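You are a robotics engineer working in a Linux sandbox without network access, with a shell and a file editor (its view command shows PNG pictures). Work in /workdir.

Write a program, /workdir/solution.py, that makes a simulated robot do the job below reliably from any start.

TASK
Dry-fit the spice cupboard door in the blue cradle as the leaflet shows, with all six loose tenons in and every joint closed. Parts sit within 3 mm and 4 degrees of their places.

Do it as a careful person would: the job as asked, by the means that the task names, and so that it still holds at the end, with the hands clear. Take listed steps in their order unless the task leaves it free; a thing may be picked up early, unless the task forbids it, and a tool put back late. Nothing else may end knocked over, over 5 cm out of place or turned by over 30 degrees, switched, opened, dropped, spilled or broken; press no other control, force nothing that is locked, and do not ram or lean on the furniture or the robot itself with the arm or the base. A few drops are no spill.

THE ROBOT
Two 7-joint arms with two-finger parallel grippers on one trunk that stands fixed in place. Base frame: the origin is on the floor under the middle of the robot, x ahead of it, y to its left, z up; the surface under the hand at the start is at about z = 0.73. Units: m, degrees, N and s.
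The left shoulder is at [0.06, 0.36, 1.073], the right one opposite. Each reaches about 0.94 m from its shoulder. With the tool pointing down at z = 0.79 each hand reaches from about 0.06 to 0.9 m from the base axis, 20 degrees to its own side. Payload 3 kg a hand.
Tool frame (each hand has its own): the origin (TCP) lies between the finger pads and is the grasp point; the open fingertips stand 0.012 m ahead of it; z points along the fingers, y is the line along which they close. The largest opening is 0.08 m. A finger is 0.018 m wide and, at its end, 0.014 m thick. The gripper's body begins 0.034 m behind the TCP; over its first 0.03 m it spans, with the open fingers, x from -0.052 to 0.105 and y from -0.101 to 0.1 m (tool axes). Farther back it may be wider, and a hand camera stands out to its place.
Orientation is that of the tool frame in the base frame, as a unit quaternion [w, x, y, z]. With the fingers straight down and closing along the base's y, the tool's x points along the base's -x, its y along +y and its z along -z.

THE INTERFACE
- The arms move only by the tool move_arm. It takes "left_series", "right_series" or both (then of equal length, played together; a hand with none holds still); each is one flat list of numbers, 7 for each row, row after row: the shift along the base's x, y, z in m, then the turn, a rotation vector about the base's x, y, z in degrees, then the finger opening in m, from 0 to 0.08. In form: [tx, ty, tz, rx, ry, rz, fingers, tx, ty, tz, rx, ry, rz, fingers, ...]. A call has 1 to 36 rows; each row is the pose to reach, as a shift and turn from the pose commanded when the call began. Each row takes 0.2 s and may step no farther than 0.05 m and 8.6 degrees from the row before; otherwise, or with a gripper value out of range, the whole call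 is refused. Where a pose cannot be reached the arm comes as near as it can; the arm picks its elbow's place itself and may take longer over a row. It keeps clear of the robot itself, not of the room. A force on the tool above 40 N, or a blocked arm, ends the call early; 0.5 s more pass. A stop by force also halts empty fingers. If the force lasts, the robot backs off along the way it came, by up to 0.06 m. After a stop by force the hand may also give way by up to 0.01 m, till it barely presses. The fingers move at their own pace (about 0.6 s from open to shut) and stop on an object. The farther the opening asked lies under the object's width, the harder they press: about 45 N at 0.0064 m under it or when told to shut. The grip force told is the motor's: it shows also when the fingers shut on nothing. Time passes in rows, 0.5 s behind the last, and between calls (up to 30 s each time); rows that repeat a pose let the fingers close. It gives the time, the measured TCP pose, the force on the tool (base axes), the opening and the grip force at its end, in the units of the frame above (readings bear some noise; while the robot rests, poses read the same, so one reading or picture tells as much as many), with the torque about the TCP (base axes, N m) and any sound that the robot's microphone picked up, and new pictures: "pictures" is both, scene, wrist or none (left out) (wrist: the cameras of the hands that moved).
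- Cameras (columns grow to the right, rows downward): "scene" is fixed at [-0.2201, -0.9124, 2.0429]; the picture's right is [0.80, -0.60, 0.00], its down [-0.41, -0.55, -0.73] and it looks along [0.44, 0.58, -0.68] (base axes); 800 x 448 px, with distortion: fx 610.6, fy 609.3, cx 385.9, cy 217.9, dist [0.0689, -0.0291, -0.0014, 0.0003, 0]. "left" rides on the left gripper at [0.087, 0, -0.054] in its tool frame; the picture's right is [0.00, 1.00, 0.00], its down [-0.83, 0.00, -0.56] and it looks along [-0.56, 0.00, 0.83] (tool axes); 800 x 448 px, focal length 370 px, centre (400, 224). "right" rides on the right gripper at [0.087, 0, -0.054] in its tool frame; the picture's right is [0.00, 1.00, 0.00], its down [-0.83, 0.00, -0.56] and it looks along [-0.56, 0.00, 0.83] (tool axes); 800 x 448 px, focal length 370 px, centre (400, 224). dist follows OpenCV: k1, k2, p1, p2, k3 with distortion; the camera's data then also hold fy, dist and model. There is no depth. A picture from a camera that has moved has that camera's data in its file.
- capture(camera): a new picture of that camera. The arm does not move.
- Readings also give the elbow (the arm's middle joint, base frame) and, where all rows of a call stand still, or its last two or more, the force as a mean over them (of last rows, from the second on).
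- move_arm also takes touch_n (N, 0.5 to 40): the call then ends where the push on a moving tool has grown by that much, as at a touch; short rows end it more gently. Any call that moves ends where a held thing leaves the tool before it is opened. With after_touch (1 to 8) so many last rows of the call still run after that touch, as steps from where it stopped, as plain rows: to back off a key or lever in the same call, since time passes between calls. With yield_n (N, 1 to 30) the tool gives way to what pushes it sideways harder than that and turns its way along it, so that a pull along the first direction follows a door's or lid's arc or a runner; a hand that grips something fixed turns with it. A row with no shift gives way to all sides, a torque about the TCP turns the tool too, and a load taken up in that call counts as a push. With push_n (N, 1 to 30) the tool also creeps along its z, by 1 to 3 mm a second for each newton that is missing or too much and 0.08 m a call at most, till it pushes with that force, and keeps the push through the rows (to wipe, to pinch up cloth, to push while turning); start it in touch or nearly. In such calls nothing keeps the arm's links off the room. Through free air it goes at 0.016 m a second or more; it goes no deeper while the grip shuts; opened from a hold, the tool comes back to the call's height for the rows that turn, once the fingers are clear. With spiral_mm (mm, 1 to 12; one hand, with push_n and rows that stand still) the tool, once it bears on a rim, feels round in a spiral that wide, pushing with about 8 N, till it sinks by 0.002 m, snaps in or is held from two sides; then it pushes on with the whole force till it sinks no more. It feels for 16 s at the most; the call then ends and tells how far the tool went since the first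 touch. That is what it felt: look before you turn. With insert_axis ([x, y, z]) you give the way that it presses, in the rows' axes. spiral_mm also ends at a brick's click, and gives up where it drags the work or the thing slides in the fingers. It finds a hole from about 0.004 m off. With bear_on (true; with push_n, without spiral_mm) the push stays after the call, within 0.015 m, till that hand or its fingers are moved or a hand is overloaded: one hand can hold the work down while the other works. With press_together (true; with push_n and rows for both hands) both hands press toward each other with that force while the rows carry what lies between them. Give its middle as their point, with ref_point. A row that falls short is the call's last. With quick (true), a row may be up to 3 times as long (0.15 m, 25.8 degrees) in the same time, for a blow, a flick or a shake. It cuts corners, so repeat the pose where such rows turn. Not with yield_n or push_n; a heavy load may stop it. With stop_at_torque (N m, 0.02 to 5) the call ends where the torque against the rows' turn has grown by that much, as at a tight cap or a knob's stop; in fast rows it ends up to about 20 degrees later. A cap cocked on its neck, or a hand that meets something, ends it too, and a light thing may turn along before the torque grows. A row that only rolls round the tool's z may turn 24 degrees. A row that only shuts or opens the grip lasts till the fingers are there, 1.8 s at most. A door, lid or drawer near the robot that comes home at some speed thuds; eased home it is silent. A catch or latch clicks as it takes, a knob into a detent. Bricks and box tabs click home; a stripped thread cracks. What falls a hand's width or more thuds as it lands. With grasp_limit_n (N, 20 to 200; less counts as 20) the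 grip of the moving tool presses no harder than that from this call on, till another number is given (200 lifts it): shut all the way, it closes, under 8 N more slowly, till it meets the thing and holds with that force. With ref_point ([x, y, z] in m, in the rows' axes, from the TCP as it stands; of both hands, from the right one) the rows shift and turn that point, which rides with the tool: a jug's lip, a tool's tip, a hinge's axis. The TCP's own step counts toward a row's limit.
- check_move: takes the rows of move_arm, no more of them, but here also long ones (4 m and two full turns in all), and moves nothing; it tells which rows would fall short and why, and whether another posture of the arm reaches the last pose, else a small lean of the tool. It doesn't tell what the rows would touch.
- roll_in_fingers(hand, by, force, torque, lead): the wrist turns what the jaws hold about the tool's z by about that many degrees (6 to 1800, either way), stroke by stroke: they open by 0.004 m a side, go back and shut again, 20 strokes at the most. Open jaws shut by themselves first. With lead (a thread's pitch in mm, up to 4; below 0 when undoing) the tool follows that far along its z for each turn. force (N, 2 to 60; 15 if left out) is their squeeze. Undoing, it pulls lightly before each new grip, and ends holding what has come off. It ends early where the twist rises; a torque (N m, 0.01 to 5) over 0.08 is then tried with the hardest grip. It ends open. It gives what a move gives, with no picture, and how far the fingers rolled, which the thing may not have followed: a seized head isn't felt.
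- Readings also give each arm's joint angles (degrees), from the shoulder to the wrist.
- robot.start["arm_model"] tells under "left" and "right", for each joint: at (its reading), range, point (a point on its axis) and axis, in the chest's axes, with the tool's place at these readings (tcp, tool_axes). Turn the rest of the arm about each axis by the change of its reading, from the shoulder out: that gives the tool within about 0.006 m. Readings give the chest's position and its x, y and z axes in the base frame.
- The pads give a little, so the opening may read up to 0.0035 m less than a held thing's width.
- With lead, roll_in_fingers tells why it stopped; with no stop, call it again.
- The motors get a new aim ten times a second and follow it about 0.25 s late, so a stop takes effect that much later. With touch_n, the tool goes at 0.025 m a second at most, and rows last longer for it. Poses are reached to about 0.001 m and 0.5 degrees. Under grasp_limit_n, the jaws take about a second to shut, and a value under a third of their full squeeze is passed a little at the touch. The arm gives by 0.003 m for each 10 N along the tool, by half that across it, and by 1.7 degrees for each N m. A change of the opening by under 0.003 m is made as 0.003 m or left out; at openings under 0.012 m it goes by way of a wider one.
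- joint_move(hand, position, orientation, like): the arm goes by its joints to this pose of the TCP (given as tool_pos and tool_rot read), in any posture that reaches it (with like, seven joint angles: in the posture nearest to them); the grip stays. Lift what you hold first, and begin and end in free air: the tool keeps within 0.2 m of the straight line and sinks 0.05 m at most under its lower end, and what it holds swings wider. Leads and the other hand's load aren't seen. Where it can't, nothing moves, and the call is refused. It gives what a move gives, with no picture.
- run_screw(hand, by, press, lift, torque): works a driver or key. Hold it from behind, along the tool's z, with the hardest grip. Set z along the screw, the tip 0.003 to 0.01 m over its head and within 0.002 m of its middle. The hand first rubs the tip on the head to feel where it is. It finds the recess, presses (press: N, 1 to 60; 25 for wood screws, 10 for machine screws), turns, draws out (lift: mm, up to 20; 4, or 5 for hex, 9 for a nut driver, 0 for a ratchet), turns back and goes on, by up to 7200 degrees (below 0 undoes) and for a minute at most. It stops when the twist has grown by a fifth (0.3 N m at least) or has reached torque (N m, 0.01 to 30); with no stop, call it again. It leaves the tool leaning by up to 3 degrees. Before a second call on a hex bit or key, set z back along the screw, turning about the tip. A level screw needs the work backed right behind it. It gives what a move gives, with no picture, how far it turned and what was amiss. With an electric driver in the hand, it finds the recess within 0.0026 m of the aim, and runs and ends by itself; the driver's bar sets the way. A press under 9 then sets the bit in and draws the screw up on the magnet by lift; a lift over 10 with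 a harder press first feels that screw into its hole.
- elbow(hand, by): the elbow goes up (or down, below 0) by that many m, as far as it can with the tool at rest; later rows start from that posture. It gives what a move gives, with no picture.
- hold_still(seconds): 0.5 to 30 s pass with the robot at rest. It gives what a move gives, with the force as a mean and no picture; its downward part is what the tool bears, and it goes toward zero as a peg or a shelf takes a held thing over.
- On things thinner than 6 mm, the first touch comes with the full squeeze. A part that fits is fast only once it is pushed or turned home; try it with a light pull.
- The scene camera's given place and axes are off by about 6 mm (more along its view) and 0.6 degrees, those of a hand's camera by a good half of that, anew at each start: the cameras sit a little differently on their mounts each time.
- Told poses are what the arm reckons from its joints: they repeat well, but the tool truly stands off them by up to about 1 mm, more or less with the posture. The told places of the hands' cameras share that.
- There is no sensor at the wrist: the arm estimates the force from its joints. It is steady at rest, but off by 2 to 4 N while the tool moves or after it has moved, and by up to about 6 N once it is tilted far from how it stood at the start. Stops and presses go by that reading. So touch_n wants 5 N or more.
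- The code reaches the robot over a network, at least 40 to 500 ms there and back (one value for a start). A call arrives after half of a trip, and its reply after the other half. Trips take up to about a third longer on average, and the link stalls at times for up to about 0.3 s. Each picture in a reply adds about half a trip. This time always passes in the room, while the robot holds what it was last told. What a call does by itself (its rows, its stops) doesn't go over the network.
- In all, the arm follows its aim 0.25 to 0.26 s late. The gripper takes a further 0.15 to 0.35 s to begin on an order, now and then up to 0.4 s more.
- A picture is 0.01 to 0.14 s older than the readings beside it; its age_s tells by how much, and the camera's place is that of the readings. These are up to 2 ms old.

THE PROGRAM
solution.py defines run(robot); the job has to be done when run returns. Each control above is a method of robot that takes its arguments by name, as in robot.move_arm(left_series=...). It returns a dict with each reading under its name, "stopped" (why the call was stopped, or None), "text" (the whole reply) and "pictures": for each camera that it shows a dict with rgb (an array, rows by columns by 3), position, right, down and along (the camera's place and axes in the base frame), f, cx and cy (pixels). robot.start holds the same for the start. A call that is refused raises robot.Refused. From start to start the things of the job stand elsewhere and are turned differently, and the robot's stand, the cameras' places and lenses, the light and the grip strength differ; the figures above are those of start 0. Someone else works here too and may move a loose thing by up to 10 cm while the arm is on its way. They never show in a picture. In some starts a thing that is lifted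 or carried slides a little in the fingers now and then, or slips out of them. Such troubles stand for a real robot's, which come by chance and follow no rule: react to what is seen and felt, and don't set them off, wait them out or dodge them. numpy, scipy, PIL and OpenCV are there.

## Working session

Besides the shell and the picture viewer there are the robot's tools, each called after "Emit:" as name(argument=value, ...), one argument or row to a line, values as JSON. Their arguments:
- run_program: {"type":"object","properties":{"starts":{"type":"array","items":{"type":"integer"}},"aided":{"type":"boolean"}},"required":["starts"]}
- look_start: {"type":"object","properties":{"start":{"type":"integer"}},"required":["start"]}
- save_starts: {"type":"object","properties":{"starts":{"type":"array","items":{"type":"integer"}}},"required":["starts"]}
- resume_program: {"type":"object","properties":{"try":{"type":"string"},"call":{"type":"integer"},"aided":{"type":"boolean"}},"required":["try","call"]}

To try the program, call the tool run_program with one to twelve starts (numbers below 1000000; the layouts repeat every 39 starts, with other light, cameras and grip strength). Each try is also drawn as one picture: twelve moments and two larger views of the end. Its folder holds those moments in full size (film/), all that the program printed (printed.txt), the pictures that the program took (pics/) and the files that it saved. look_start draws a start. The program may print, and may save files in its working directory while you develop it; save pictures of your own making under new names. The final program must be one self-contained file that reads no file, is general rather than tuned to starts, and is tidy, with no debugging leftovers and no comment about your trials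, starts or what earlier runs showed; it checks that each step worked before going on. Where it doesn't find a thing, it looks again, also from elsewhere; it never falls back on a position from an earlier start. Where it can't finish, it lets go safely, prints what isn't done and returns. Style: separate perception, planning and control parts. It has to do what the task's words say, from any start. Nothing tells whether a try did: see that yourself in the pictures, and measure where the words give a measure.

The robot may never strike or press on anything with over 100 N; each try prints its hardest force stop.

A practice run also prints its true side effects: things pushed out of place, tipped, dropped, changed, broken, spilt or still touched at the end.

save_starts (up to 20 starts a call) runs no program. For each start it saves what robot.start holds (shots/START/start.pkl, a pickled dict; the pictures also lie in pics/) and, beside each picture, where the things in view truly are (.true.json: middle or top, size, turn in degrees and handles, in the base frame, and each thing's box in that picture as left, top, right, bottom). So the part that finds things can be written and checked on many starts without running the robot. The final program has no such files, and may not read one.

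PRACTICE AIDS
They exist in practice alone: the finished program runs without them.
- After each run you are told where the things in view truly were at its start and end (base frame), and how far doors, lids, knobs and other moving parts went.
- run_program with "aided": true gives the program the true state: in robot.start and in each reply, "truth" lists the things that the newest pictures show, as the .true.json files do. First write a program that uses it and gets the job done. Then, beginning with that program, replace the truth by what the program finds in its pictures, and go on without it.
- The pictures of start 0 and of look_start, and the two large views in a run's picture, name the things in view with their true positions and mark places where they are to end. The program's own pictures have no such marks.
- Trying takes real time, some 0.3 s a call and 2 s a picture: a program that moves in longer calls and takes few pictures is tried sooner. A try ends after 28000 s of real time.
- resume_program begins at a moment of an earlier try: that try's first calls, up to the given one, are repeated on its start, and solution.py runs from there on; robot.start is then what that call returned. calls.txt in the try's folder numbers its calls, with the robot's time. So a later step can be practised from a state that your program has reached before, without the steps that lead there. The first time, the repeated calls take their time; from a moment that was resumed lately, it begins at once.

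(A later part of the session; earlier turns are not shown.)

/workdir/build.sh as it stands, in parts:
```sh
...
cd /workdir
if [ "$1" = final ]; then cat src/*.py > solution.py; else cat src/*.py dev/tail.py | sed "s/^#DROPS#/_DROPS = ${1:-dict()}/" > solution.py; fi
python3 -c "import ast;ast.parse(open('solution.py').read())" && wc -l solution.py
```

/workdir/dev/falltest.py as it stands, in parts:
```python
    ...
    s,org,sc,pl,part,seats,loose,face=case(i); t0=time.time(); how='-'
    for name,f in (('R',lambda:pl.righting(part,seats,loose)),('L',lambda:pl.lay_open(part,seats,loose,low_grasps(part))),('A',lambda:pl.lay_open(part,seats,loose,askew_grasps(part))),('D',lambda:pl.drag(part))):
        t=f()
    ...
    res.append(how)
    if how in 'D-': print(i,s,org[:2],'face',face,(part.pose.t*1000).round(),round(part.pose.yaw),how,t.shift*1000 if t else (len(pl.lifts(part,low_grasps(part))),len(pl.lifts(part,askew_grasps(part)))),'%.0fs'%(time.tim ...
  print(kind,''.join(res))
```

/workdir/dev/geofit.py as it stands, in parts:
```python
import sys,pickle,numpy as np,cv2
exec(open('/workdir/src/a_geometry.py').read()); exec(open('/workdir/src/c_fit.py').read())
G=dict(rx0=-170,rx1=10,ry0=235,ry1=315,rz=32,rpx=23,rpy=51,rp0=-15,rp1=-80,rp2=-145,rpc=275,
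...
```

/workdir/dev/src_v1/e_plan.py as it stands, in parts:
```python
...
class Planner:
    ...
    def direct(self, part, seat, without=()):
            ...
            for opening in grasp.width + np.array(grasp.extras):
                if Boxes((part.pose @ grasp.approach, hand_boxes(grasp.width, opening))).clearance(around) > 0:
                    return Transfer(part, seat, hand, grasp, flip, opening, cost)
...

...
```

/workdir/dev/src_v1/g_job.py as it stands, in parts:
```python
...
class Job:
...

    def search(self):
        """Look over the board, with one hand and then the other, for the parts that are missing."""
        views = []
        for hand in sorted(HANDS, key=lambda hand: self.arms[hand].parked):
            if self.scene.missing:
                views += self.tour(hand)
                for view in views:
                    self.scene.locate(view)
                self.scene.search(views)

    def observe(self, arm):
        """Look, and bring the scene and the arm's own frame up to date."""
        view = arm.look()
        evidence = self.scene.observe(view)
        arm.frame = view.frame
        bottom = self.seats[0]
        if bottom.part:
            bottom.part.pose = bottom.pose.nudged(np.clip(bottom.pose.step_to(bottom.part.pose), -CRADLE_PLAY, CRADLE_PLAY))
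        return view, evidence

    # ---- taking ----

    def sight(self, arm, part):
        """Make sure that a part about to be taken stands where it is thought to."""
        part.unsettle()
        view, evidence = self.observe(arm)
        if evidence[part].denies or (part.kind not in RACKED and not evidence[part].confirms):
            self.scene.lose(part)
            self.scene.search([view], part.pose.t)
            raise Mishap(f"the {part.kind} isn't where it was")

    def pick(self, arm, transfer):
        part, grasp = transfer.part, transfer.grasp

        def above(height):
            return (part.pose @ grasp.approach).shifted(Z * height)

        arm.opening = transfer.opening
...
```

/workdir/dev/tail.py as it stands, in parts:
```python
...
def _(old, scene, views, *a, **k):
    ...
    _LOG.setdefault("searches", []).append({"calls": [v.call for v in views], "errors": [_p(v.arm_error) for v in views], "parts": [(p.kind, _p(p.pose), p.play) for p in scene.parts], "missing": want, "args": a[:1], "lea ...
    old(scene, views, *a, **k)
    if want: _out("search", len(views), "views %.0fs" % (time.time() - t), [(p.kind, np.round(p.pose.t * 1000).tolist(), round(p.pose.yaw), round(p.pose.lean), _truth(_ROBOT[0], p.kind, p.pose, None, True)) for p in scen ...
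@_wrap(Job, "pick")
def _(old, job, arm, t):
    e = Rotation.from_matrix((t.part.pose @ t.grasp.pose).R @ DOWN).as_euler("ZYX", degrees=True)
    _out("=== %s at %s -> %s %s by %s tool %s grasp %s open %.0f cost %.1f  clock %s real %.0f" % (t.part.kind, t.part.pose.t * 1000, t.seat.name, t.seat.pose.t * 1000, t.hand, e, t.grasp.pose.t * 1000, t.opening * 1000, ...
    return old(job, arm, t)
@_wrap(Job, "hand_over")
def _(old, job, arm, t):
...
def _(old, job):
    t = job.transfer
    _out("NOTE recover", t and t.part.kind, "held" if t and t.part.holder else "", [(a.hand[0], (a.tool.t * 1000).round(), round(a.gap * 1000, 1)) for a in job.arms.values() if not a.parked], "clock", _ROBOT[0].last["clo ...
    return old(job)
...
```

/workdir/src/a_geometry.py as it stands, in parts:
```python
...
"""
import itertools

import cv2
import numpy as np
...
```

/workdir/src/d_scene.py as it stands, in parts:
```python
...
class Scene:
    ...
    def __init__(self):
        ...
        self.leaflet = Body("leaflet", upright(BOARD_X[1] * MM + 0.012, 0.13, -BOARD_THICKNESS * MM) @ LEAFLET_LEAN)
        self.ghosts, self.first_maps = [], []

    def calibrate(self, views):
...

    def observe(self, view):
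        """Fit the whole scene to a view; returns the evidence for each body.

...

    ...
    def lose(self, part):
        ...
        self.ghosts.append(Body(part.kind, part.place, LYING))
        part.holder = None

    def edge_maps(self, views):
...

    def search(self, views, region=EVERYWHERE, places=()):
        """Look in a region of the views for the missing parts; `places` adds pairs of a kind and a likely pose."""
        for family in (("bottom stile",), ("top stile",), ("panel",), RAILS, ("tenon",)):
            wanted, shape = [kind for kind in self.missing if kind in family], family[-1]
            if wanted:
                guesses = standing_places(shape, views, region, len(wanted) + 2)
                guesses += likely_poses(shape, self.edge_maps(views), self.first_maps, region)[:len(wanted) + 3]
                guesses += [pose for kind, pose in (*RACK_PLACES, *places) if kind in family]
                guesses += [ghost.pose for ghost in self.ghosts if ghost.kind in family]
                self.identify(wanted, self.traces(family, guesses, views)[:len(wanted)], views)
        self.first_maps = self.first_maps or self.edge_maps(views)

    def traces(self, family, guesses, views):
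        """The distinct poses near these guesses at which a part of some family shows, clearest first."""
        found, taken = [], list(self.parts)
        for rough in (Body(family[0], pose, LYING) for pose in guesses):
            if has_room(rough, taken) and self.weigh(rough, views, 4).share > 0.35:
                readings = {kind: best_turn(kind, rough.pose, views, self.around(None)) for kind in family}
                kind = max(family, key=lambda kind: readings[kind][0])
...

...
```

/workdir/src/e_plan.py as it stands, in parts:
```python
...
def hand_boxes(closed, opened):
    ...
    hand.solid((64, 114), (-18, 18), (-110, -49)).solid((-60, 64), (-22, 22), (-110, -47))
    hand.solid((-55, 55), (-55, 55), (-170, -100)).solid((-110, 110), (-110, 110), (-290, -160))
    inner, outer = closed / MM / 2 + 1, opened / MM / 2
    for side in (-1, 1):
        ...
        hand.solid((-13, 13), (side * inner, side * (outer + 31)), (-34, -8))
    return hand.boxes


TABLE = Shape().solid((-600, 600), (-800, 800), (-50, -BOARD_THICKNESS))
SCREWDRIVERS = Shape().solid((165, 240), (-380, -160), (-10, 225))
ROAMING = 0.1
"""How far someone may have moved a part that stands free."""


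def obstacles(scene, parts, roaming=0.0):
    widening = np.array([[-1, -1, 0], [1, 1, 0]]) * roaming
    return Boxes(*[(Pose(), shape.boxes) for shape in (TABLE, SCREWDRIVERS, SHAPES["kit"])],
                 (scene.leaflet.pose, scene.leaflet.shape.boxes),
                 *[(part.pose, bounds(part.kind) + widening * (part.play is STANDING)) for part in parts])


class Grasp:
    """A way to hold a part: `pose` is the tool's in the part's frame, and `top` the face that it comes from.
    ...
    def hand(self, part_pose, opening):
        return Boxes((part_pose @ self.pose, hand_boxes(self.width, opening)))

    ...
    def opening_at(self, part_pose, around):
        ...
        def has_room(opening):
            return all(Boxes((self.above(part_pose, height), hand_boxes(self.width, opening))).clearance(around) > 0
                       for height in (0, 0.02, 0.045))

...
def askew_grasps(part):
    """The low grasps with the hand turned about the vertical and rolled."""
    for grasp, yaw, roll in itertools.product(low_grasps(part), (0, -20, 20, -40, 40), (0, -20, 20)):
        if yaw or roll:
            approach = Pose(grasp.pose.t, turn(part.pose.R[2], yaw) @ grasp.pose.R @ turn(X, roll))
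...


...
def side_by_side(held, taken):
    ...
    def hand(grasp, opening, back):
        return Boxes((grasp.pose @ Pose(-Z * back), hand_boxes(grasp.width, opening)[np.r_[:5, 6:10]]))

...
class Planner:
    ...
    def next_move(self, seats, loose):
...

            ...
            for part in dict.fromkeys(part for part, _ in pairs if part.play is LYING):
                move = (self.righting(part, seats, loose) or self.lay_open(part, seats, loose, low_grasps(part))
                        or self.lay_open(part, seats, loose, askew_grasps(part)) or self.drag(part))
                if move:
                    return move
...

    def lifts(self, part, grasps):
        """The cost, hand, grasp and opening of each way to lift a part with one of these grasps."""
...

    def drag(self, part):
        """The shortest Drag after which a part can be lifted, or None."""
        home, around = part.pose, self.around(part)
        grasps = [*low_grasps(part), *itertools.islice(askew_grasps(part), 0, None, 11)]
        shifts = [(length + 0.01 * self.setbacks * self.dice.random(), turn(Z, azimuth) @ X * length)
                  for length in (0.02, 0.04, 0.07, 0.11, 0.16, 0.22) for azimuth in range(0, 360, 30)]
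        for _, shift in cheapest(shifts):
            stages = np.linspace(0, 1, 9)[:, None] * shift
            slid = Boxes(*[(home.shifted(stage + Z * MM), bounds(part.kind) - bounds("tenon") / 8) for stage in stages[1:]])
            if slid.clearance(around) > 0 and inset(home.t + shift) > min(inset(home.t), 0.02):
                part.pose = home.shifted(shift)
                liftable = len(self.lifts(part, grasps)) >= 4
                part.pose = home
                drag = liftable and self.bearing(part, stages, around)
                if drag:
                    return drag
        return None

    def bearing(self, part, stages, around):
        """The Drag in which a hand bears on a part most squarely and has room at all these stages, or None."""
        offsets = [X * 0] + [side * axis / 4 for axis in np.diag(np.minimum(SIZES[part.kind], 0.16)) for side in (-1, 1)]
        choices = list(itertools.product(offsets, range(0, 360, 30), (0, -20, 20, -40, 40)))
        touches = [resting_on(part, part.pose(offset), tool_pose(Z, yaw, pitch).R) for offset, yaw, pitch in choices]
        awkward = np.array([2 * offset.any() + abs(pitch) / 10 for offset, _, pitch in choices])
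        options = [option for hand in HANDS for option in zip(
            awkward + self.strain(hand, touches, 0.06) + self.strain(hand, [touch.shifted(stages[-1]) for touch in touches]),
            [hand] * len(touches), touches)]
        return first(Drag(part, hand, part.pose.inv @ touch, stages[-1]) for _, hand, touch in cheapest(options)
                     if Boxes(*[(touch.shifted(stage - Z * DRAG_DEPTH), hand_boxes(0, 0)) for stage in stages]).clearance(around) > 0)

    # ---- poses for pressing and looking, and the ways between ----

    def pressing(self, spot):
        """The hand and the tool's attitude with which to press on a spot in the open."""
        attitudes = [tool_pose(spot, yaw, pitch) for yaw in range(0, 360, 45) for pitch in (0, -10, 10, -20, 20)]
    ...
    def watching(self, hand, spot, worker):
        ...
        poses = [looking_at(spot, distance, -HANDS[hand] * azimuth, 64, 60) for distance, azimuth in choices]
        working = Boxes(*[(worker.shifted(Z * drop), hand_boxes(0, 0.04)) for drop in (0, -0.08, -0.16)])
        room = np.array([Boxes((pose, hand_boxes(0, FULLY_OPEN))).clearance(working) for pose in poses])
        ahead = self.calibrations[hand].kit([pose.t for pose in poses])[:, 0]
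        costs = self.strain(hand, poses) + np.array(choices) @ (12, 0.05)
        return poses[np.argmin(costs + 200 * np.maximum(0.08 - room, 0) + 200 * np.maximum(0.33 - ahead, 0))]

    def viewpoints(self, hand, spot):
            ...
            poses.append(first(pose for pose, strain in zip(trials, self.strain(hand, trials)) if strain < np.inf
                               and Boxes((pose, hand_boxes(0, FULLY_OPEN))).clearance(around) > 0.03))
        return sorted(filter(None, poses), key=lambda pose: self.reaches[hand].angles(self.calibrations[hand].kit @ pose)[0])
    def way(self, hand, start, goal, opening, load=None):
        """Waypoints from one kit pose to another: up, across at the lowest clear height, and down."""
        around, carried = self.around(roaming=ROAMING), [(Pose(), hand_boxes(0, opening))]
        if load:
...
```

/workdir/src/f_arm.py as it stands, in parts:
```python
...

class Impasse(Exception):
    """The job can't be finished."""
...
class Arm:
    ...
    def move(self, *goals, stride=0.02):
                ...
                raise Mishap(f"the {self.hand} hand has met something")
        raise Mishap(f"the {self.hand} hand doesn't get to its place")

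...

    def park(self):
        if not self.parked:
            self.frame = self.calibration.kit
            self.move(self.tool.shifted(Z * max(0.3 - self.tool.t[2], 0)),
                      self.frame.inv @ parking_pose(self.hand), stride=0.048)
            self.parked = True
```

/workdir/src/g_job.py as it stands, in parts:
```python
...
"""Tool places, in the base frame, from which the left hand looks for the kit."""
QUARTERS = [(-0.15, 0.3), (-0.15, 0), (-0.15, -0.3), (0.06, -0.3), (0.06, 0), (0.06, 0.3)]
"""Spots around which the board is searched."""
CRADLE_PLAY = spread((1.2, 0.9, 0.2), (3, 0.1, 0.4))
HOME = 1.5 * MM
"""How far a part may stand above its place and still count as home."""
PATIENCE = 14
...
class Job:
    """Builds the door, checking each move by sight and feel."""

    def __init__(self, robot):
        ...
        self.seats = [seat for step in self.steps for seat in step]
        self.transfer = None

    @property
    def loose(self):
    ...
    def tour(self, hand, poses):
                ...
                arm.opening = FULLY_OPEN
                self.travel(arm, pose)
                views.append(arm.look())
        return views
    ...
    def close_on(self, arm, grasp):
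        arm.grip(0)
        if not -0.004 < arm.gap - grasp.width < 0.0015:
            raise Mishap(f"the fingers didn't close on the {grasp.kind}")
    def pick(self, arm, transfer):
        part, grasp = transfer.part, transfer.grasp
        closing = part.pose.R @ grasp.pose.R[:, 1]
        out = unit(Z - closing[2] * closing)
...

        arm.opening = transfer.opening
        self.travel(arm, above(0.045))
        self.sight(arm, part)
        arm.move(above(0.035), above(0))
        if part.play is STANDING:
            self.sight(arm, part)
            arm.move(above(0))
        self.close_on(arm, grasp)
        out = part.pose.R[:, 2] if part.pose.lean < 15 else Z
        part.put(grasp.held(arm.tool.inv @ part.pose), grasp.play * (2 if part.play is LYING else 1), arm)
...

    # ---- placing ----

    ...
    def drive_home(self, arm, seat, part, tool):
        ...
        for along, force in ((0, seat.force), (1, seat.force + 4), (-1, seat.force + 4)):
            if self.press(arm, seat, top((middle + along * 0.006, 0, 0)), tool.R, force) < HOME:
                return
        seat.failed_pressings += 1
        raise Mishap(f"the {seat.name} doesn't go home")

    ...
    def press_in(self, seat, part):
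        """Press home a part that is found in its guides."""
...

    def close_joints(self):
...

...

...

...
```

```bash
cd /workdir && python3 - <<'EOF'
def sub(path, old, new, count=1):
    s=open(path).read(); assert old in s, (path, old[:60]); open(path,'w').write(s.replace(old,new,count))
P='src/e_plan.py'
sub(P,'''    hand.solid((-55, 55), (-55, 55), (-170, -100)).solid((-110, 110), (-110, 110), (-290, -160))
''','''    hand.solid((-55, 55), (-55, 55), (-170, -100))
''')
sub(P,'''    return hand.boxes

''','''    return hand.boxes


WRIST = Shape().solid((-145, 62), (-120, 120), (-290, -158))
"""The arm behind the hand, which reaches back to the robot however the hand is turned."""


def hands_at(poses, closed, opened):
    """The hand and the wrist at each of some tool poses in the kit frame."""
    boxes, groups = hand_boxes(closed, opened), []
    for pose in poses:
        along = pose.R[:, 2]
        sideways = unit(np.cross(along, X + 0.01 * Z))
        groups += [(pose, boxes), (Pose(pose.t, np.array([np.cross(sideways, along), sideways, along]).T), WRIST.boxes)]
    return Boxes(*groups)

''')
sub(P,'''        return Boxes((part_pose @ self.pose, hand_boxes(self.width, opening)))''','''        return hands_at([part_pose @ self.pose], self.width, opening)''')
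sub(P,'''            return all(Boxes((self.above(part_pose, height), hand_boxes(self.width, opening))).clearance(around) > 0
''','''            return all(hands_at([self.above(part_pose, height)], self.width, opening).clearance(around) > 0
''')
sub(P,'''hand_boxes(grasp.width, opening)[np.r_[:5, 6:10]]))''','''hand_boxes(grasp.width, opening)))''')
sub(P,'''                     if Boxes(*[(touch.shifted(stage - Z * DRAG_DEPTH), hand_boxes(0, 0)) for stage in stages]).clearance(around) > 0)''',
'''                     if all(hands_at([touch.shifted(stage - Z * DRAG_DEPTH)], 0, 0).clearance(around) > 0 for stage in stages))''')
sub(P,'''        working = Boxes(*[(worker.shifted(Z * drop), hand_boxes(0, 0.04)) for drop in (0, -0.08, -0.16)])
        room = np.array([Boxes((pose, hand_boxes(0, FULLY_OPEN))).clearance(working) for pose in poses])''',
'''        working = hands_at([worker.shifted(Z * drop) for drop in (0, -0.08, -0.16)], 0, 0.04)
        room = np.array([hands_at([pose], 0, FULLY_OPEN).clearance(working) for pose in poses])''')
sub(P,'''Boxes((pose, hand_boxes(0, FULLY_OPEN))).clearance(around) > 0.03''','''hands_at([pose], 0, FULLY_OPEN).clearance(around) > 0.03''')
s=open(P).read(); a=s.index('        around, carried = self.around(roaming=ROAMING)')
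s=s[:a]+'''        around, kit = self.around(roaming=ROAMING), self.calibrations[hand].kit
        height = max(start.t[2], goal.t[2])
        while True:
            ends = [pose.shifted(Z * (height - pose.t[2])) for pose in (start, goal)]
            poses = [kit.inv @ pose for pose in self.reaches[hand].line(kit @ ends[0], kit @ ends[1], np.linspace(0, 1, 25))]
            swept = [hands_at(poses, 0, opening)]
            if load:
                slid = load.pose.shifted(Z * GRIP_DEPTHS[load.kind] / 3)
                swept.append(Boxes(*[(pose @ slid, bounds(load.kind)) for pose in poses]))
            if min(boxes.clearance(around) for boxes in swept) > 0.018 or height > 0.42:
                return [*ends, goal]
            height += 0.015
'''
open(P,'w').write(s)
EOF
export OMP_NUM_THREADS=1 OPENBLAS_NUM_THREADS=1
python3 - <<'EOF'
exec(open('/workdir/dev/load.py').read())
r=Reach(start_of(0),'left'); print(vars(r))
EOF
cat dev/watchtest.py | head -20; python3 /tmp/t4.py tenon 3 25 29 35
```

```text
{'hand': 'left', 'side': 1, 'shoulder': array([0.06, 0.36, 1.07]), 'upper_arm': np.float64(0.3265959277149671), 'forearm': np.float64(0.39285367504962965), 'hand_length': np.float64(0.20693656), 'wrist_offset': np.float64(0.08789431642660238), 'twist_middle': np.float64(-45.0), 'twist_span': np.float64(164.0)}
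__name__='x'
exec(open('/workdir/dev/plantest.py').read())
for s in map(int,sys.argv[1:]) if len(sys.argv)>1 else range(0,39,3):
    org,sc,pl=layout(s); loose=list(sc.parts); out=[]
    for step in leaflet_steps():
        for n in range(10):
            seats=[x for x in step if x.part is None]
            if not seats: break
            t=pl.next_move(seats,loose)
            if t.part.kind in('panel','top stile') and t.seat.depth:
                w=[h for h in HANDS if h!=t.hand][0]
                home=t.seat.pose@t.flip@t.grasp.pose
                W=pl.watching(w,t.seat.pose.t*(1,1,0)+Z*0.22,home.shifted(Z*(t.seat.depth+HOVER)))
                c=min(Boxes((home.shifted(Z*z),hand_boxes(0,0.04))).clearance(Boxes((W,hand_boxes(0,0.08)))) for z in (0,t.seat.depth/2,t.seat.depth+HOVER))
                out.append('%s%s %s c%.0f'%(t.hand[0],t.part.kind[:3],np.round((W.t+org)*100).astype(int),c*1000))
            if t.seat in step: t.seat.part=t.part; loose.remove(t.part)
            t.part.pose=t.seat.pose
    print(s,org[:2],' | '.join(out),flush=True)
case 3 31 [0.73 0.11 0.74] [-84.89 -73.85   4.1 ] 57.50600926934828 upper left tenon bearing at rest True
0.02  x x 0b 0b x x x x x x 0b x
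0.04  x x x 0b x x x x x x x x
0.07  x x x 0b x x x x x x x x
case 25 19 [0.64 0.01 0.74] [-37.44  46.42  16.1 ] -75.63569493167078 upper left tenon bearing at rest False
0.02  x x x x 1 14 14 14 1 0 x x
0.04  x x x x 14 52 36 35 7 0 x x
0.07  x x x x 28 x x x 37 0 x x
case 29 36 [0.58 0.11 0.74] [ -95.98 -172.13    4.1 ] 136.88229667556865 upper left tenon bearing at rest False
0.02  6 4 2 x x x x x 4 2 5 9
0.04  x x 6 x x x x x x x 13 x
0.07  x x x x x x x x x x 2 x
case 35 4 [0.73 0.11 0.74] [ -89.32 -156.22    4.1 ] -150.7235974272446 upper left tenon bearing at rest True
0.02  0 2 0b x x x x x x 2b 12b 2
0.04  x x 0 x x x x x x 6b 1 x
0.07  x x x x x x x x x 0b 4 x
```

```bash
cd /workdir && python3 - <<'EOF'
def sub(path, old, new, count=1):
    s=open(path).read(); assert old in s, (path, old[:60]); open(path,'w').write(s.replace(old,new,count))
P='src/e_plan.py'
sub(P,'''(0, -20, 20, -40, 40), (0, -20, 20)):
        if yaw''','''range(-40, 41, 10), (0, -18, 18)):
        if yaw''')
sub(P,'''                move = (self.righting(part, seats, loose) or self.lay_open(part, seats, loose, low_grasps(part))
                        or self.lay_open(part, seats, loose, askew_grasps(part)) or self.drag(part))
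''','''                move = self.rescue(part, seats, loose) or self.make_room(part, seats, loose)
''')
sub(P,'''    def lifts(self, part, grasps):''','''    def rescue(self, part, seats, loose):
        """The most direct move that brings a fallen part nearer to its seat, or None."""
        return (self.righting(part, seats, loose) or self.lay_open(part, seats, loose, low_grasps(part))
                or self.lay_open(part, seats, loose, askew_grasps(part)) or self.drag(part))

    def make_room(self, part, seats, loose):
        """A transfer of the top stile to the front notch of its rack, if that frees a fallen part; or None."""
        pose = standing("top stile", STILE_NOTCHES["bottom stile"], 0, RACK_FLOOR)
        stile = first(other for other in loose if other.kind == "top stile" and other is not part)
        if stile and Boxes((pose.shifted(Z * MM), bounds(stile.kind))).clearance(self.around()) > 0:
            notch = Seat("the front notch", stile.kind, pose, RACK_DEPTHS[stile.kind])
            return self.detour(stile, [notch], lambda: self.rescue(part, seats, loose))
        return None

    def lifts(self, part, grasps):''')
s=open(P).read(); a=s.index('    def drag('); b=s.index('    # ---- poses for pressing')
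s=s[:a]+'''    def drag(self, part):
        """The shortest Drag after which a part can be lifted, or None."""
        home, around, bearings = part.pose, self.around(part), self.bearings(part)
        grasps = [*low_grasps(part), *itertools.islice(askew_grasps(part), 0, None, 11)]
        core = bounds(part.kind) - np.sign(bounds(part.kind)) * MM / 2
        shifts = [(length + 0.01 * self.setbacks * self.dice.random(), turn(Z, azimuth) @ X * length)
                  for length in (0.02, 0.04, 0.07, 0.11, 0.16, 0.22) for azimuth in range(0, 360, 30)]
        for _, shift in cheapest(shifts):
            stages = np.linspace(0.125, 1, 8)[:, None] * shift
            if (Boxes(*[(home.shifted(stage + Z * MM), core) for stage in stages]).clearance(around) < 0
                    or inset(home.t + shift) < min(inset(home.t), 0.02)):
                continue
            drag = first(Drag(part, hand, home.inv @ touch, shift) for hand, touch in bearings
                         if hands_at([touch.shifted(stage - Z * DRAG_DEPTH) for stage in stages], 0, 0).clearance(around) > 0
                         and self.strain(hand, [touch.shifted(shift)])[0] < np.inf)
            part.pose = home.shifted(shift)
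            liftable = drag and len(self.lifts(part, grasps)) >= 3
            part.pose = home
            if liftable:
                return drag
        return None

    def bearings(self, part):
        """Pairs of a hand and a tool pose in which its shut fingertips can bear on a part, the squarest first."""
        around, draws = self.around(part), self.dice.uniform(-1, 1, (2500, 6))
        spots = part.pose(draws[:, :3] * np.minimum(SIZES[part.kind], 0.2) / 4)
        touches = [resting_on(part, spot, tool_pose(spot, *angles).R) for spot, angles in zip(spots, draws[:, 3:] * (180, 45, 10))]
        touches = [touch for touch in touches if hands_at([touch.shifted(-Z * DRAG_DEPTH)], 0, 0).clearance(around) > 0]
        awkward = [(180 - touch.lean) / 10 + np.hypot(*(touching_point(touch) - part.pose.t)[:2]) / SIZES[part.kind].max() * 10
                   for touch in touches]
        options = [(cost, hand, touch) for hand in HANDS for cost, touch in zip(self.strain(hand, touches, 0.06) + awkward, touches)]
        return [(hand, touch) for _, hand, touch in cheapest(options)[:150]]

'''+s[b:]
s=s.replace("np.hypot(*(touching_point(touch) - part.pose.t)[:2])","np.hypot(*(touch(Z * 0.012) - part.pose.t)[:2])")
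open(P,'w').write(s)
EOF
sed -i "s/('D',lambda:pl.drag(part))/('D',lambda:pl.drag(part)),('M',lambda:pl.make_room(part,seats,loose))/; s/if how in 'D-': print/if how in 'DM-': print/; s/t.shift\*1000 if t else/getattr(t,'shift',0)*1000 if t else/" dev/falltest.py
export OMP_NUM_THREADS=1 OPENBLAS_NUM_THREADS=1
(timeout 3000 python3 dev/falltest.py tenon 60 > /tmp/f1 2>&1 &) ; (timeout 1000 python3 dev/falltest.py rail 40 >/tmp/f2 2>&1; timeout 1000 python3 dev/falltest.py stile 30 > /tmp/f3 2>&1; python3 dev/plantest.py > /tmp/f4 2>&1; python3 dev/watchtest.py >/tmp/f5 2>&1) &
sleep 1; echo started
```

```text
started
```

```bash
cd /workdir && python3 - <<'EOF'
def sub(path, old, new, count=1):
    s=open(path).read(); assert old in s, (path, old[:60]); open(path,'w').write(s.replace(old,new,count))
def between(path, a, b, new):
    s=open(path).read(); i=s.index(a); j=s.index(b,i) if b else len(s); open(path,'w').write(s[:i]+new+s[j:])
G='src/g_job.py'; F='src/f_arm.py'; S='src/d_scene.py'
sub('src/a_geometry.py','import itertools\n','import itertools\nfrom contextlib import suppress\n')
sub(F,'''class Impasse(''','''class OutOfReach(Mishap):
    """A hand stays short of its goal although nothing holds it back."""


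class Impasse(''')
sub(F,'''raise Mishap(f"the {self.hand} hand doesn't get''','''raise OutOfReach(f"the {self.hand} hand doesn't get''')
sub(F,'''    def park(self):''','''    def back_off(self):
        """Let go of whatever is between the fingers, and draw back."""
        self.grip(max(self.opening, min(self.gap + 0.012, FULLY_OPEN)))
        if self.tool.t[2] < 0.33:
            with suppress(OutOfReach):
                self.move(self.tool @ Pose(-Z * 0.06))

    def put_down(self):
        """Go straight down till the load touches something, and leave it there."""
        with suppress(Mishap):
            self.play(self.rows([self.tool.shifted(-Z * self.tool.t[2])], 0.02), touch_n=7)
        self.back_off()

    def park(self):''')
sub(F,'''            self.move(self.tool.shifted(Z * max(0.3 - self.tool.t[2], 0)),
                      self.frame.inv @ parking_pose(self.hand), stride=0.048)
''','''            with suppress(OutOfReach):
                self.move(self.tool.shifted(Z * max(0.3 - self.tool.t[2], 0)),
                          self.frame.inv @ parking_pose(self.hand), stride=0.048)
''')
sub(S,'''        self.ghosts, self.first_maps = [], []''','''        self.ghosts, self.first_maps = [], []
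        self.last_seen = np.array([-0.15, 0.3, 0])''')
sub(S,'''        part.holder = None
''','''        self.last_seen = part.place.t * (1, 1, not part.holder)
        part.holder = None
''')
between(S,'''    def search(self''','''    def traces(''','''    def search(self, views, region=EVERYWHERE, places=()):
        """Look in a region of the views for the missing parts, and return those found.

        `places` adds pairs of a kind and a likely pose.
        """
        known = len(self.parts)
        places = [*places, *RACK_PLACES, *((ghost.kind, ghost.pose) for ghost in self.ghosts)]
        for family in (("bottom stile",), ("top stile",), ("panel",), RAILS, ("tenon",)):
            wanted, shape = [kind for kind in self.missing if kind in family], family[-1]
            if wanted:
                guesses = standing_places(shape, views, region, len(wanted) + 2)
                guesses += likely_poses(shape, self.edge_maps(views), self.first_maps, region)[:len(wanted) + 3]
                guesses += [pose for kind, pose in places if kind in family]
                self.identify(wanted, self.traces(family, guesses, views)[:len(wanted)], views)
        self.first_maps = self.first_maps or self.edge_maps(views)
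        return self.parts[known:]

''')
sub(G,'''QUARTERS = [(-0.15, 0.3), (-0.15, 0), (-0.15, -0.3), (0.06, -0.3), (0.06, 0), (0.06, 0.3)]''','''DISTRICTS = np.array(list(itertools.product((-0.15, 0.06), (0.3, 0, -0.3), [0.02])))''')
sub(G,'''HOME = 1.5 * MM
"""How far a part may stand above its place and still count as home."""''','''HOME, NEARLY_HOME = 1.5 * MM, 2.8 * MM
"""How far above its place a part may feel and still count as home: at once, and after all pressing."""''')
sub(G,'''        self.transfer = None

''','''        self.transfer = self.part = None

''')
sub(G,'''    """Builds the door, checking each move by sight and feel."""
''','''    """Builds the door, checking each move by sight and feel; `part` is the one that is being worked on."""
''')
sub(G,'''                self.travel(arm, pose)
                views.append''','''                with suppress(OutOfReach):
                    self.travel(arm, pose)
                views.append''')
between(G,'''    def search(self''','''    def observe(''','''    def search(self):
        """Look for the missing parts, if there are any: where one was seen last, and then all over the board.

        A stile is looked at once more from around its middle, so that both its ends show.
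        """
        near = self.scene.last_seen
        for spot in [near, *sorted(DISTRICTS, key=lambda district: np.linalg.norm(district - near))]:
            for part in self.search_around(spot) if self.scene.missing else []:
                if "stile" in part.kind and part in self.loose and np.linalg.norm(part.pose.t - spot) > 0.07:
                    self.scene.lose(part)
                    self.search_around(part.pose.t)
        self.scene.ghosts = []

    def search_around(self, spot):
        """Look at a spot from all sides; find and return the missing parts there, and those that have been knocked."""
        tours, views = {hand: self.planner.viewpoints(hand, spot) for hand in HANDS}, []
        for hand in sorted(HANDS, key=lambda hand: 2.5 * self.arms[hand].parked - len(tours[hand])):
            if len(views) < 4:
                views += self.tour(hand, tours[hand])
        if len(views) < 2:
            return []
        for view in views:
            self.scene.locate(view)
        region = np.clip(spot + np.array([(-0.22, -0.22, -1), (0.22, 0.22, 1)]), *EVERYWHERE)
        seats = [(seat.kind, seat.pose.shifted(Z * rise)) for seat in self.seats if not seat.part for rise in (0, 0.008, 0.016)]
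        found = self.scene.search(views, region, seats)
        knocked = [part for part in self.loose if self.scene.has_gone(part, views)]
        for part in knocked:
            self.scene.lose(part)
        return found + (self.scene.search(views, region, seats) if knocked else [])

    def find_again(self, part):
        if part in self.loose:
            self.scene.lose(part)
        self.search()

''')
sub(G,'''        if not -0.004 < arm.gap - grasp.width < 0.0015:''','''        if not grasp.width - 0.004 < arm.gap < grasp.span + 0.0015:''')
between(G,'''        closing = part.pose.R @ grasp.pose.R[:, 1]''','''        self.close_on(arm, grasp)
        out''','''        arm.opening = transfer.opening
        self.travel(arm, grasp.above(part.pose, 0.045))
        self.sight(arm, part)
        arm.move(grasp.above(part.pose, 0.035), grasp.above(part.pose, 0))
        if part.play is STANDING:
            self.sight(arm, part)
            arm.move(grasp.above(part.pose, 0))
''')
sub(G,'''    # ---- placing ----''','''    def drag(self, arm, drag):
        """Bear on a part with the shut fingertips and slide it along."""
        part, arm.opening = drag.part, 0
        self.travel(arm, (part.pose @ drag.touch).shifted(Z * 0.045))
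        self.sight(arm, part)
        touch = part.pose @ drag.touch
        arm.move(touch.shifted(Z * 0.008))
        arm.push(touch, -DRAG_DEPTH)
        arm.play(arm.rows([touch.shifted(drag.shift - Z * DRAG_DEPTH)], 0.008))
        part.put(part.pose.shifted(drag.shift), LYING)
        arm.move(touch.shifted(drag.shift + Z * 0.045))

    # ---- placing ----''')
sub(G,'''            if self.press(arm, seat, top((middle + along * 0.006, 0, 0)), tool.R, force) < HOME:
                return
        seat.failed_pressings += 1
        raise Mishap(f"the {seat.name} doesn't go home")''','''            proud = self.press(arm, seat, top((middle + along * 0.006, 0, 0)), tool.R, force)
            if proud < HOME:
                break
        seat.jammed = proud > NEARLY_HOME
        if seat.jammed:
            raise Mishap(f"the {seat.name} doesn't go home")''')
sub(G,'''        self.transfer = Transfer(part, seat, None, None, None, None)
''','''        self.part = part
''')
between(G,'''    def close_joints(''',None,'''    def close_joints(self):
        """Press the top stile down over each rail, again where need be; returns how far the worst joint stays open."""
        top, gaps = self.seats[-1], dict.fromkeys(sorted(JOINTS, key=abs, reverse=True), np.inf)
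        for joint in list(gaps) * 3:
            if gaps[joint] > HOME:
                spot = top.part.pose.t * (1, 0, 0) + (0, joint * MM, top.pose.t[2] + SIZES[top.kind][2] / 2)
                try:
                    arm, touch = self.hover_to_press(spot)
                    gaps[joint] = self.press(arm, top, spot, touch.R, 30)
                except Mishap as mishap:
                    self.note(mishap)
                    self.free_hands()
        return max(gaps.values())

    # ---- the job ----

    def advance(self):
        """Do one move toward the next step of the leaflet."""
        seats, self.part = self.open_seats, None
        move = self.planner.next_move(seats, self.loose)
        if move is None:
            missing = len(self.scene.missing)
            self.search()
            if len(self.scene.missing) == missing:
                raise Impasse(f"there is no way to get the {seats[0].name} into place")
            return
        arm, self.part = self.take_arm(move.hand), move.part
        if isinstance(move, Drag):
            self.drag(arm, move)
            self.planner.setbacks += 1
        else:
            self.transfer = move
            self.pick(arm, move)
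            if move.onward:
                arm = self.hand_over(arm, move)
            self.place(arm, self.transfer)
        if move.part.play is LYING:
            self.find_again(move.part)

    def note(self, mishap):
        print(f"Trying anew: {mishap}.")
        self.planner.setbacks += 1

    def free_hands(self):
        """After a mishap: get the hands clear, and set down what one of them still holds."""
        part = self.part
        if part and part.holder:
            part.holder.grip(0)
            if part.holder.gap < self.transfer.grasp.width - 0.004:
                self.scene.lose(part)
        holder = part and part.holder
        for arm in self.arms.values():
            if arm is not holder and not arm.parked:
                arm.back_off()
        if holder:
            aside = self.planner.setting_down(self.transfer, self.loose)
            if aside is None:
                raise Impasse(f"there is no place to set the {part.kind} down")
            self.transfer = aside
            self.place(self.take_arm(holder.hand), aside)

    def recover(self):
        """After a mishap: free the hands, find the part again, and press it home if it stands in a seat.

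        One that has jammed there is taken out again instead, but for a tenon, which only needs more force.
        """
        self.free_hands()
        self.find_again(self.part)
        for seat, part in itertools.product(self.open_seats or [], self.loose):
            if seat.takes(part) and not seat.part and (not seat.jammed or part.kind == "tenon"):
                self.press_in(seat, part)

    def assemble(self):
        upset, moves = False, 0
        while self.open_seats:
            if moves == PATIENCE:
                raise Impasse(f"the {self.open_seats[0].name} keeps going wrong")
            seats, moves = self.open_seats, moves + 1
            try:
                self.recover() if upset else self.advance()
                upset = False
            except Mishap as mishap:
                self.note(mishap)
                upset = True
            if self.open_seats != seats:
                moves = self.planner.setbacks = 0

    def inspect(self):
        """Close the joints and look the door over; returns what is amiss."""
        faults = [] if self.close_joints() < NEARLY_HOME else ["a joint stays open"]
        seen = {seat: Evidence() for seat in self.seats}
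        for view in self.tour("left", [tool_pose((-0.09, y, 0.27), 0, -20) for y in (0.1, -0.05)]):
            evidence = self.scene.observe(view)
            seen = {seat: seen[seat] + evidence[seat.part] for seat in self.seats}
        return faults + [f"the {seat.name} isn't seen in its place" for seat in self.seats
                         if seat.kind != "tenon" and (seen[seat].denies or not seat.takes(seat.part))]

    def let_go(self):
        """Set down what is held, in a proper place or else where it is, and take the hands away."""
        if self.part and self.part.holder:
            with suppress(Impasse, Mishap):
                self.free_hands()
        for arm in self.arms.values():
            with suppress(Mishap):
                if self.part and self.part.holder is arm:
                    arm.put_down()
                arm.park()


def run(robot):
    job = Job(robot)
    try:
        job.survey()
        job.assemble()
        faults = job.inspect()
    except (Impasse, Mishap, robot.Refused) as reason:
        faults = [str(reason)] + [f"the {seat.name} isn't fitted" for seat in job.seats if not seat.part]
    job.let_go()
    print("Not done: " + "; ".join(faults) + "." if faults else "The door is dry-fitted in the cradle.")
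''')
T='dev/tail.py'
sub(T,'''    old(scene, views, *a, **k)
    if want''','''    found = old(scene, views, *a, **k)
    if want''')
sub(T,''' for p in scene.parts[n:]], "missing", scene.missing)
''',''' for p in scene.parts[n:]], "missing", scene.missing)
    return found
@_wrap(Job, "drag")
def _(old, job, arm, d):
    _out("=== NOTE drag", d.part.kind, "at", d.part.pose.t * 1000, "by", d.shift * 1000, d.hand, "tool", Rotation.from_matrix((d.part.pose @ d.touch).R @ DOWN).as_euler("ZYX", degrees=True))
    return old(job, arm, d)
''')
sub(T,'''    t = job.transfer
    _out("NOTE recover", t and t.part.kind, "held" if t and t.part.holder else "",''','''    t = job.part
    _out("NOTE recover", t and t.kind, "held" if t and t.holder else "",''')
sub(T,'''open %.0f cost %.1f  clock''','''open %.0f/%.0f/%.0f cost %.1f  clock''')
sub(T,'''t.opening * 1000, t.cost''','''t.opening * 1000, t.grasp.span * 1000, t.grasp.width * 1000, t.cost''')
EOF
sleep 420; cat /tmp/f1 /tmp/f2 /tmp/f3
```

```text
25 19 [0.64 0.01] face 1 [-37.  46.  16.] -76 - (0, 0) 27s
29 36 [0.58 0.11] face 1 [ -96. -172.    4.] 137 D [20.  0.  0.] 11s
33 34 [ 0.79 -0.04] face 1 [-162. -155.    4.] -164 D [-20.   0.   0.] 11s
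44 26 [0.68 0.16] face 1 [-72. -54.   4.] 31 D [ 0. 20.  0.] 38s
45 36 [0.58 0.11] face 1 [-50. -75.  16.] -146 D [-10.    17.32   0.  ] 12s
tenon RLLARRRRRLRRRRARLLARRARLL-LAADARRDRARRLRRRRLDDALAALRRALRALRL
1 18 [0.73 0.01] face 0 [-89. -40.  24.] 100 D [17.32 10.    0.  ] 8s
13 34 [ 0.79 -0.04] face 0 [-89.  61.  24.] -97 D [20.  0.  0.] 8s
17 28 [0.58 0.11] face 1 [38. -8. 22.] 2 D [34.64 20.    0.  ] 11s
23 1 [0.73 0.06] face 1 [54. 10. 22.] 175 - (0, 0) 23s
37 6 [0.68 0.06] face 1 [ -57. -106.   22.] 7 - (0, 0) 17s
rail RDRRRRRRRRRRRDRRRDRRRRR-RRARRRRRRARRR-RR
5 26 [0.68 0.16] face 1 [-52.  17.  22.] 91 - (0, 0) 16s
8 28 [0.58 0.11] face 1 [-175.   52.   28.] 95 D [-10.    17.32   0.  ] 8s
12 23 [0.73 0.11] face 1 [-159.   29.   28.] 90 D [-34.64  20.     0.  ] 14s
18 34 [ 0.79 -0.04] face 1 [-57. -11.  22.] 94 M 0 9s
24 14 [0.68 0.06] face 1 [-175.   -7.   28.] 88 D [-10.    17.32   0.  ] 10s
26 33 [0.73 0.06] face 1 [-177.    0.   28.] 90 D [-10.    17.32   0.  ] 11s
28 25 [0.73 0.01] face 1 [-172.    8.   28.] 89 D [-10.    17.32   0.  ] 10s
stile RRAAR-RRDRRRDRAARRMRARRADRDRDR
```

```bash
cd /workdir && sleep 120; cut -c1-150 /tmp/f4 | grep -cv FAIL; grep FAIL /tmp/f4; cut -c1-200 /tmp/f5 | head -8; ./build.sh '{1: 9, 2: 9, 4: 9}'
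```

```text
39
0 [0.68 0.06] rpan [ 44  30 114] c177 | rpan [ 42  18 116] c189 | ltop [ 42 -13 116] c192
3 [0.64 0.16] lpan [ 37   4 116] c189 | rpan [ 37  28 116] c189 | ltop [ 37  -3 116] c192
6 [0.68 0.06] rpan [ 44  30 114] c177 | rpan [ 42  18 116] c189 | ltop [ 42 -13 116] c192
9 [0.68 0.06] rpan [ 44  30 114] c177 | rpan [ 42  18 116] c189 | ltop [ 42 -13 116] c192
12 [0.73 0.01] rpan [ 49  25 114] c191 | rpan [ 49  11 114] c166 | ltop [ 49 -16 114] c174
15 [0.73 0.01] rpan [ 49  25 114] c191 | rpan [ 49  11 114] c166 | ltop [ 49 -16 114] c174
18 [0.73 0.01] rpan [ 49  25 114] c191 | rpan [ 49  11 114] c166 | ltop [ 49 -16 114] c174
21 [0.58 0.11] lpan [ 35  -5 116] c197 | rpan [ 35  27 116] c197 | ltop [ 35 -12 116] c197
2505 solution.py
```

```bash
cd /workdir && sed -i 's/200 \* np.maximum(0.08 - room, 0)/200 * np.maximum(0.045 - room, 0)/' src/e_plan.py && OMP_NUM_THREADS=1 python3 dev/watchtest.py 0 3 12 21 | cut -c1-200; ./build.sh '{1: 9, 2: 9, 4: 9}'
```

```text
0 [0.68 0.06] rpan [ 47  28 112] c138 | rpan [ 44  16 114] c153 | ltop [ 44 -11 114] c161
3 [0.64 0.16] lpan [ 39   6 114] c153 | rpan [ 39  26 114] c153 | ltop [ 39  -1 114] c161
12 [0.73 0.01] rpan [ 55  21 111] c113 | rpan [ 52   9 112] c129 | ltop [ 52 -14 112] c136
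21 [0.58 0.11] lpan [ 34   1 114] c153 | rpan [ 34  21 114] c153 | ltop [ 34  -6 114] c161
2505 solution.py
```

Emit:
run_program(
  starts=[121,123,124],
  aided=true,
)

```text
start 121: the program ran to its end; ended at 1562 s after 714 calls; force stops 0; side effects: none; picture: runs/017_start121/film.png
truly, at the start (base frame, m): grooved stile middle [0.545, 0.11, 0.765], turned -90.0 degrees; grooved stile middle [0.615, 0.11, 0.765], turned -90.0 degrees; end rail middle [0.753, 0.461, 0.801], turned -34.0 degrees; twin groove rail middle [0.546, 0.335, 0.801], turned 103.0 degrees; end rail middle [0.792, 0.358, 0.801], turned -56.0 degrees; painted door panel middle [0.722, -0.18, 0.812], turned -90.0 degrees; painted door panel middle [0.782, -0.18, 0.812], turned -90.0 degrees; loose tenon middle [0.555, -0.135, 0.763], turned -90.0 degrees; loose tenon middle [0.555, -0.182, 0.763], turned -90.0 degrees; loose tenon middle [0.555, -0.229, 0.763], turned -90.0 degrees; loose tenon middle [0.61, -0.135, 0.763], turned -90.0 degrees; loose tenon middle [0.61, -0.182, 0.763], turned -90.0 degrees; loose tenon middle [0.61, -0.229, 0.763], turned -90.0 degrees; door kit board middle [0.675, 0.11, 0.75], turned -90.0 degrees; cross screwdriver middle [0.93, -0.201, 0.831], turned -90.0 degrees; electric cross screwdriver middle [0.929, -0.117, 0.889], turned -90.0 degrees
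truly, at the end (base frame, m): grooved stile middle [0.735, 0.11, 0.773], turned -90.0 degrees; grooved stile middle [0.615, 0.11, 0.765], turned -90.0 degrees; end rail middle [0.735, -0.031, 0.858], turned 91.0 degrees; twin groove rail middle [0.735, 0.11, 0.858], turned 89.0 degrees; painted door panel middle [0.735, 0.179, 0.857], turned -89.0 degrees; painted door panel middle [0.734, 0.04, 0.857], turned -90.0 degrees; loose tenon middle [0.555, -0.134, 0.763], turned -90.0 degrees; loose tenon middle [0.734, 0.11, 0.92], turned -91.0 degrees
truly, parts that move: way bar (green end pushed in: it drives in; red: o slides from -5 (shut) to 5 (open) mm: 5 at the start, 5 to 5 on the way, 5 at the end; electric cross screwdriver shaft turns from 0 (shut) to 360 (open) degrees: 0 at the start, 0 to 0 on the way, 0 at the end
Trying anew: the left arm was stopped: stopped in row 5 (left hand): the held thing left the tool; the commanded pose is now the measured one.
Trying anew: the lower left tenon isn't in its place.
Trying anew: the lower left tenon isn't in its place.
Trying anew: the left hand has met something.
Trying anew: the fingers didn't close on the tenon.
Trying anew: the fingers didn't close on the tenon.
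Trying anew: the left hand doesn't get to its place.
Trying anew: the left rail isn't in its place.
Trying anew: the left hand has met something.
Trying anew: the left hand doesn't get to its place.
Trying anew: the left arm was stopped: stopped in row 5 (left hand): the held thing left the tool; the commanded pose is now the measured one.
Not done: there is no way to get the upper right tenon into place; the upper right tenon isn't fitted; the top stile isn't fitted.

start 123: the program ran to its end; ended at 1581 s after 843 calls; force stops 0; side effects: none; picture: runs/017_start123/film.png
truly, at the start (base frame, m): grooved stile middle [0.437, -0.112, 0.761], turned 92.0 degrees; grooved stile middle [0.565, 0.06, 0.765], turned -90.0 degrees; end rail middle [0.463, 0.101, 0.801], turned -14.0 degrees; twin groove rail middle [0.5, 0.243, 0.801], turned -144.0 degrees; end rail middle [0.44, 0.252, 0.801], turned -77.0 degrees; painted door panel middle [0.672, -0.23, 0.812], turned -90.0 degrees; painted door panel middle [0.732, -0.23, 0.812], turned -90.0 degrees; loose tenon middle [0.505, -0.185, 0.763], turned -90.0 degrees; loose tenon middle [0.505, -0.232, 0.763], turned -90.0 degrees; loose tenon middle [0.505, -0.279, 0.763], turned -90.0 degrees; loose tenon middle [0.56, -0.185, 0.763], turned -90.0 degrees; loose tenon middle [0.56, -0.232, 0.763], turned -90.0 degrees; loose tenon middle [0.56, -0.279, 0.763], turned -90.0 degrees; door cradle middle [0.685, 0.06, 0.757], turned -90.0 degrees; door kit board middle [0.625, 0.06, 0.75], turned -90.0 degrees; door leaflet middle [0.951, 0.245, 0.863], turned -87.0 degrees
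truly, at the end (base frame, m): grooved stile middle [0.685, 0.059, 0.773], turned 90.0 degrees; grooved stile middle [0.565, 0.06, 0.765], turned -90.0 degrees; end rail middle [0.685, 0.2, 0.858], turned 91.0 degrees; twin groove rail middle [0.685, 0.06, 0.858], turned -90.0 degrees; end rail middle [0.685, -0.082, 0.858], turned 91.0 degrees; painted door panel middle [0.685, -0.012, 0.857], turned -91.0 degrees; painted door panel middle [0.679, 0.129, 0.865], turned -82.0 degrees; loose tenon middle [0.545, -0.095, 0.759], turned -91.0 degrees; loose tenon middle [0.505, -0.279, 0.763], turned -90.0 degrees; loose tenon middle [0.56, -0.279, 0.763], turned -90.0 degrees
truly, parts that move: way bar (green end pushed in: it drives in; red: o slides from -5 (shut) to 5 (open) mm: 5 at the start, 5 to 5 on the way, 5 at the end; electric cross screwdriver shaft turns from 0 (shut) to 360 (open) degrees: 0 at the start, 0 to 0 on the way, 0 at the end
Trying anew: the lower left tenon isn't in its place.
Trying anew: the lower middle tenon isn't in its place.
Trying anew: the middle rail isn't in its place.
Trying anew: the left arm was stopped: stopped in row 7 (left hand): the held thing left the tool; the commanded pose is now the measured one.
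Trying anew: the right arm was stopped: stopped in row 5 (right hand): the held thing left the tool; the commanded pose is now the measured one.
Trying anew: the left panel doesn't go home.
Trying anew: the left panel doesn't go home.
Trying anew: the left panel doesn't go home.
Trying anew: the left panel doesn't go home.
Trying anew: the left panel doesn't go home.
Trying anew: the left panel doesn't go home.
Trying anew: the left panel doesn't go home.
Not done: the left panel keeps going wrong; the left panel isn't fitted; the upper left tenon isn't fitted; the upper middle tenon isn't fitted; the upper right tenon isn't fitted; the top stile isn't fitted.

start 124: the program ran to its end; ended at 706 s after 382 calls; force stops 0; side effects: none; picture: runs/017_start124/film.png
truly, at the start (base frame, m): grooved stile middle [0.545, 0.06, 0.765], turned -90.0 degrees; grooved stile middle [0.615, 0.06, 0.765], turned -90.0 degrees; end rail middle [0.508, 0.386, 0.801], turned -30.0 degrees; twin groove rail middle [0.658, 0.168, 0.801], turned -90.0 degrees; end rail middle [0.77, 0.287, 0.801], turned -115.0 degrees; painted door panel middle [0.722, -0.23, 0.812], turned -90.0 degrees; painted door panel middle [0.782, -0.23, 0.812], turned -90.0 degrees; loose tenon middle [0.555, -0.185, 0.763], turned -90.0 degrees; loose tenon middle [0.555, -0.232, 0.763], turned -90.0 degrees; loose tenon middle [0.555, -0.279, 0.763], turned -90.0 degrees; loose tenon middle [0.61, -0.185, 0.763], turned -90.0 degrees; loose tenon middle [0.61, -0.232, 0.763], turned -90.0 degrees; loose tenon middle [0.61, -0.279, 0.763], turned -90.0 degrees; door kit board middle [0.675, 0.06, 0.75], turned -90.0 degrees; electric cross screwdriver middle [0.929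, -0.167, 0.889], turned -90.0 degrees; cross screwdriver middle [0.93, -0.251, 0.831], turned -90.0 degrees
truly, at the end (base frame, m): grooved stile middle [0.735, 0.06, 0.773], turned -90.0 degrees; grooved stile middle [0.615, 0.06, 0.765], turned -90.0 degrees; end rail middle [0.735, -0.08, 0.858], turned 90.0 degrees; twin groove rail middle [0.735, 0.06, 0.858], turned -91.0 degrees; end rail middle [0.735, 0.201, 0.858], turned -90.0 degrees; painted door panel middle [0.735, 0.13, 0.857], turned -90.0 degrees; painted door panel middle [0.782, -0.23, 0.812], turned -90.0 degrees; loose tenon middle [0.61, -0.185, 0.763], turned -90.0 degrees; loose tenon middle [0.61, -0.232, 0.763], turned -90.0 degrees; loose tenon middle [0.61, -0.279, 0.763], turned -90.0 degrees
truly, parts that move: way bar (green end pushed in: it drives in; red: o slides from -5 (shut) to 5 (open) mm: 5 at the start, 5 to 5 on the way, 5 at the end; electric cross screwdriver shaft turns from 0 (shut) to 360 (open) degrees: 0 at the start, 0 to 0 on the way, 0 at the end
Trying anew: the twin rail isn't where it was put.
Trying anew: the lower middle tenon isn't in its place.
Trying anew: the middle rail isn't in its place.
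Not done: there is no way to get the right panel into place; the right panel isn't fitted; the upper left tenon isn't fitted; the upper middle tenon isn't fitted; the upper right tenon isn't fitted; the top stile isn't fitted.
```

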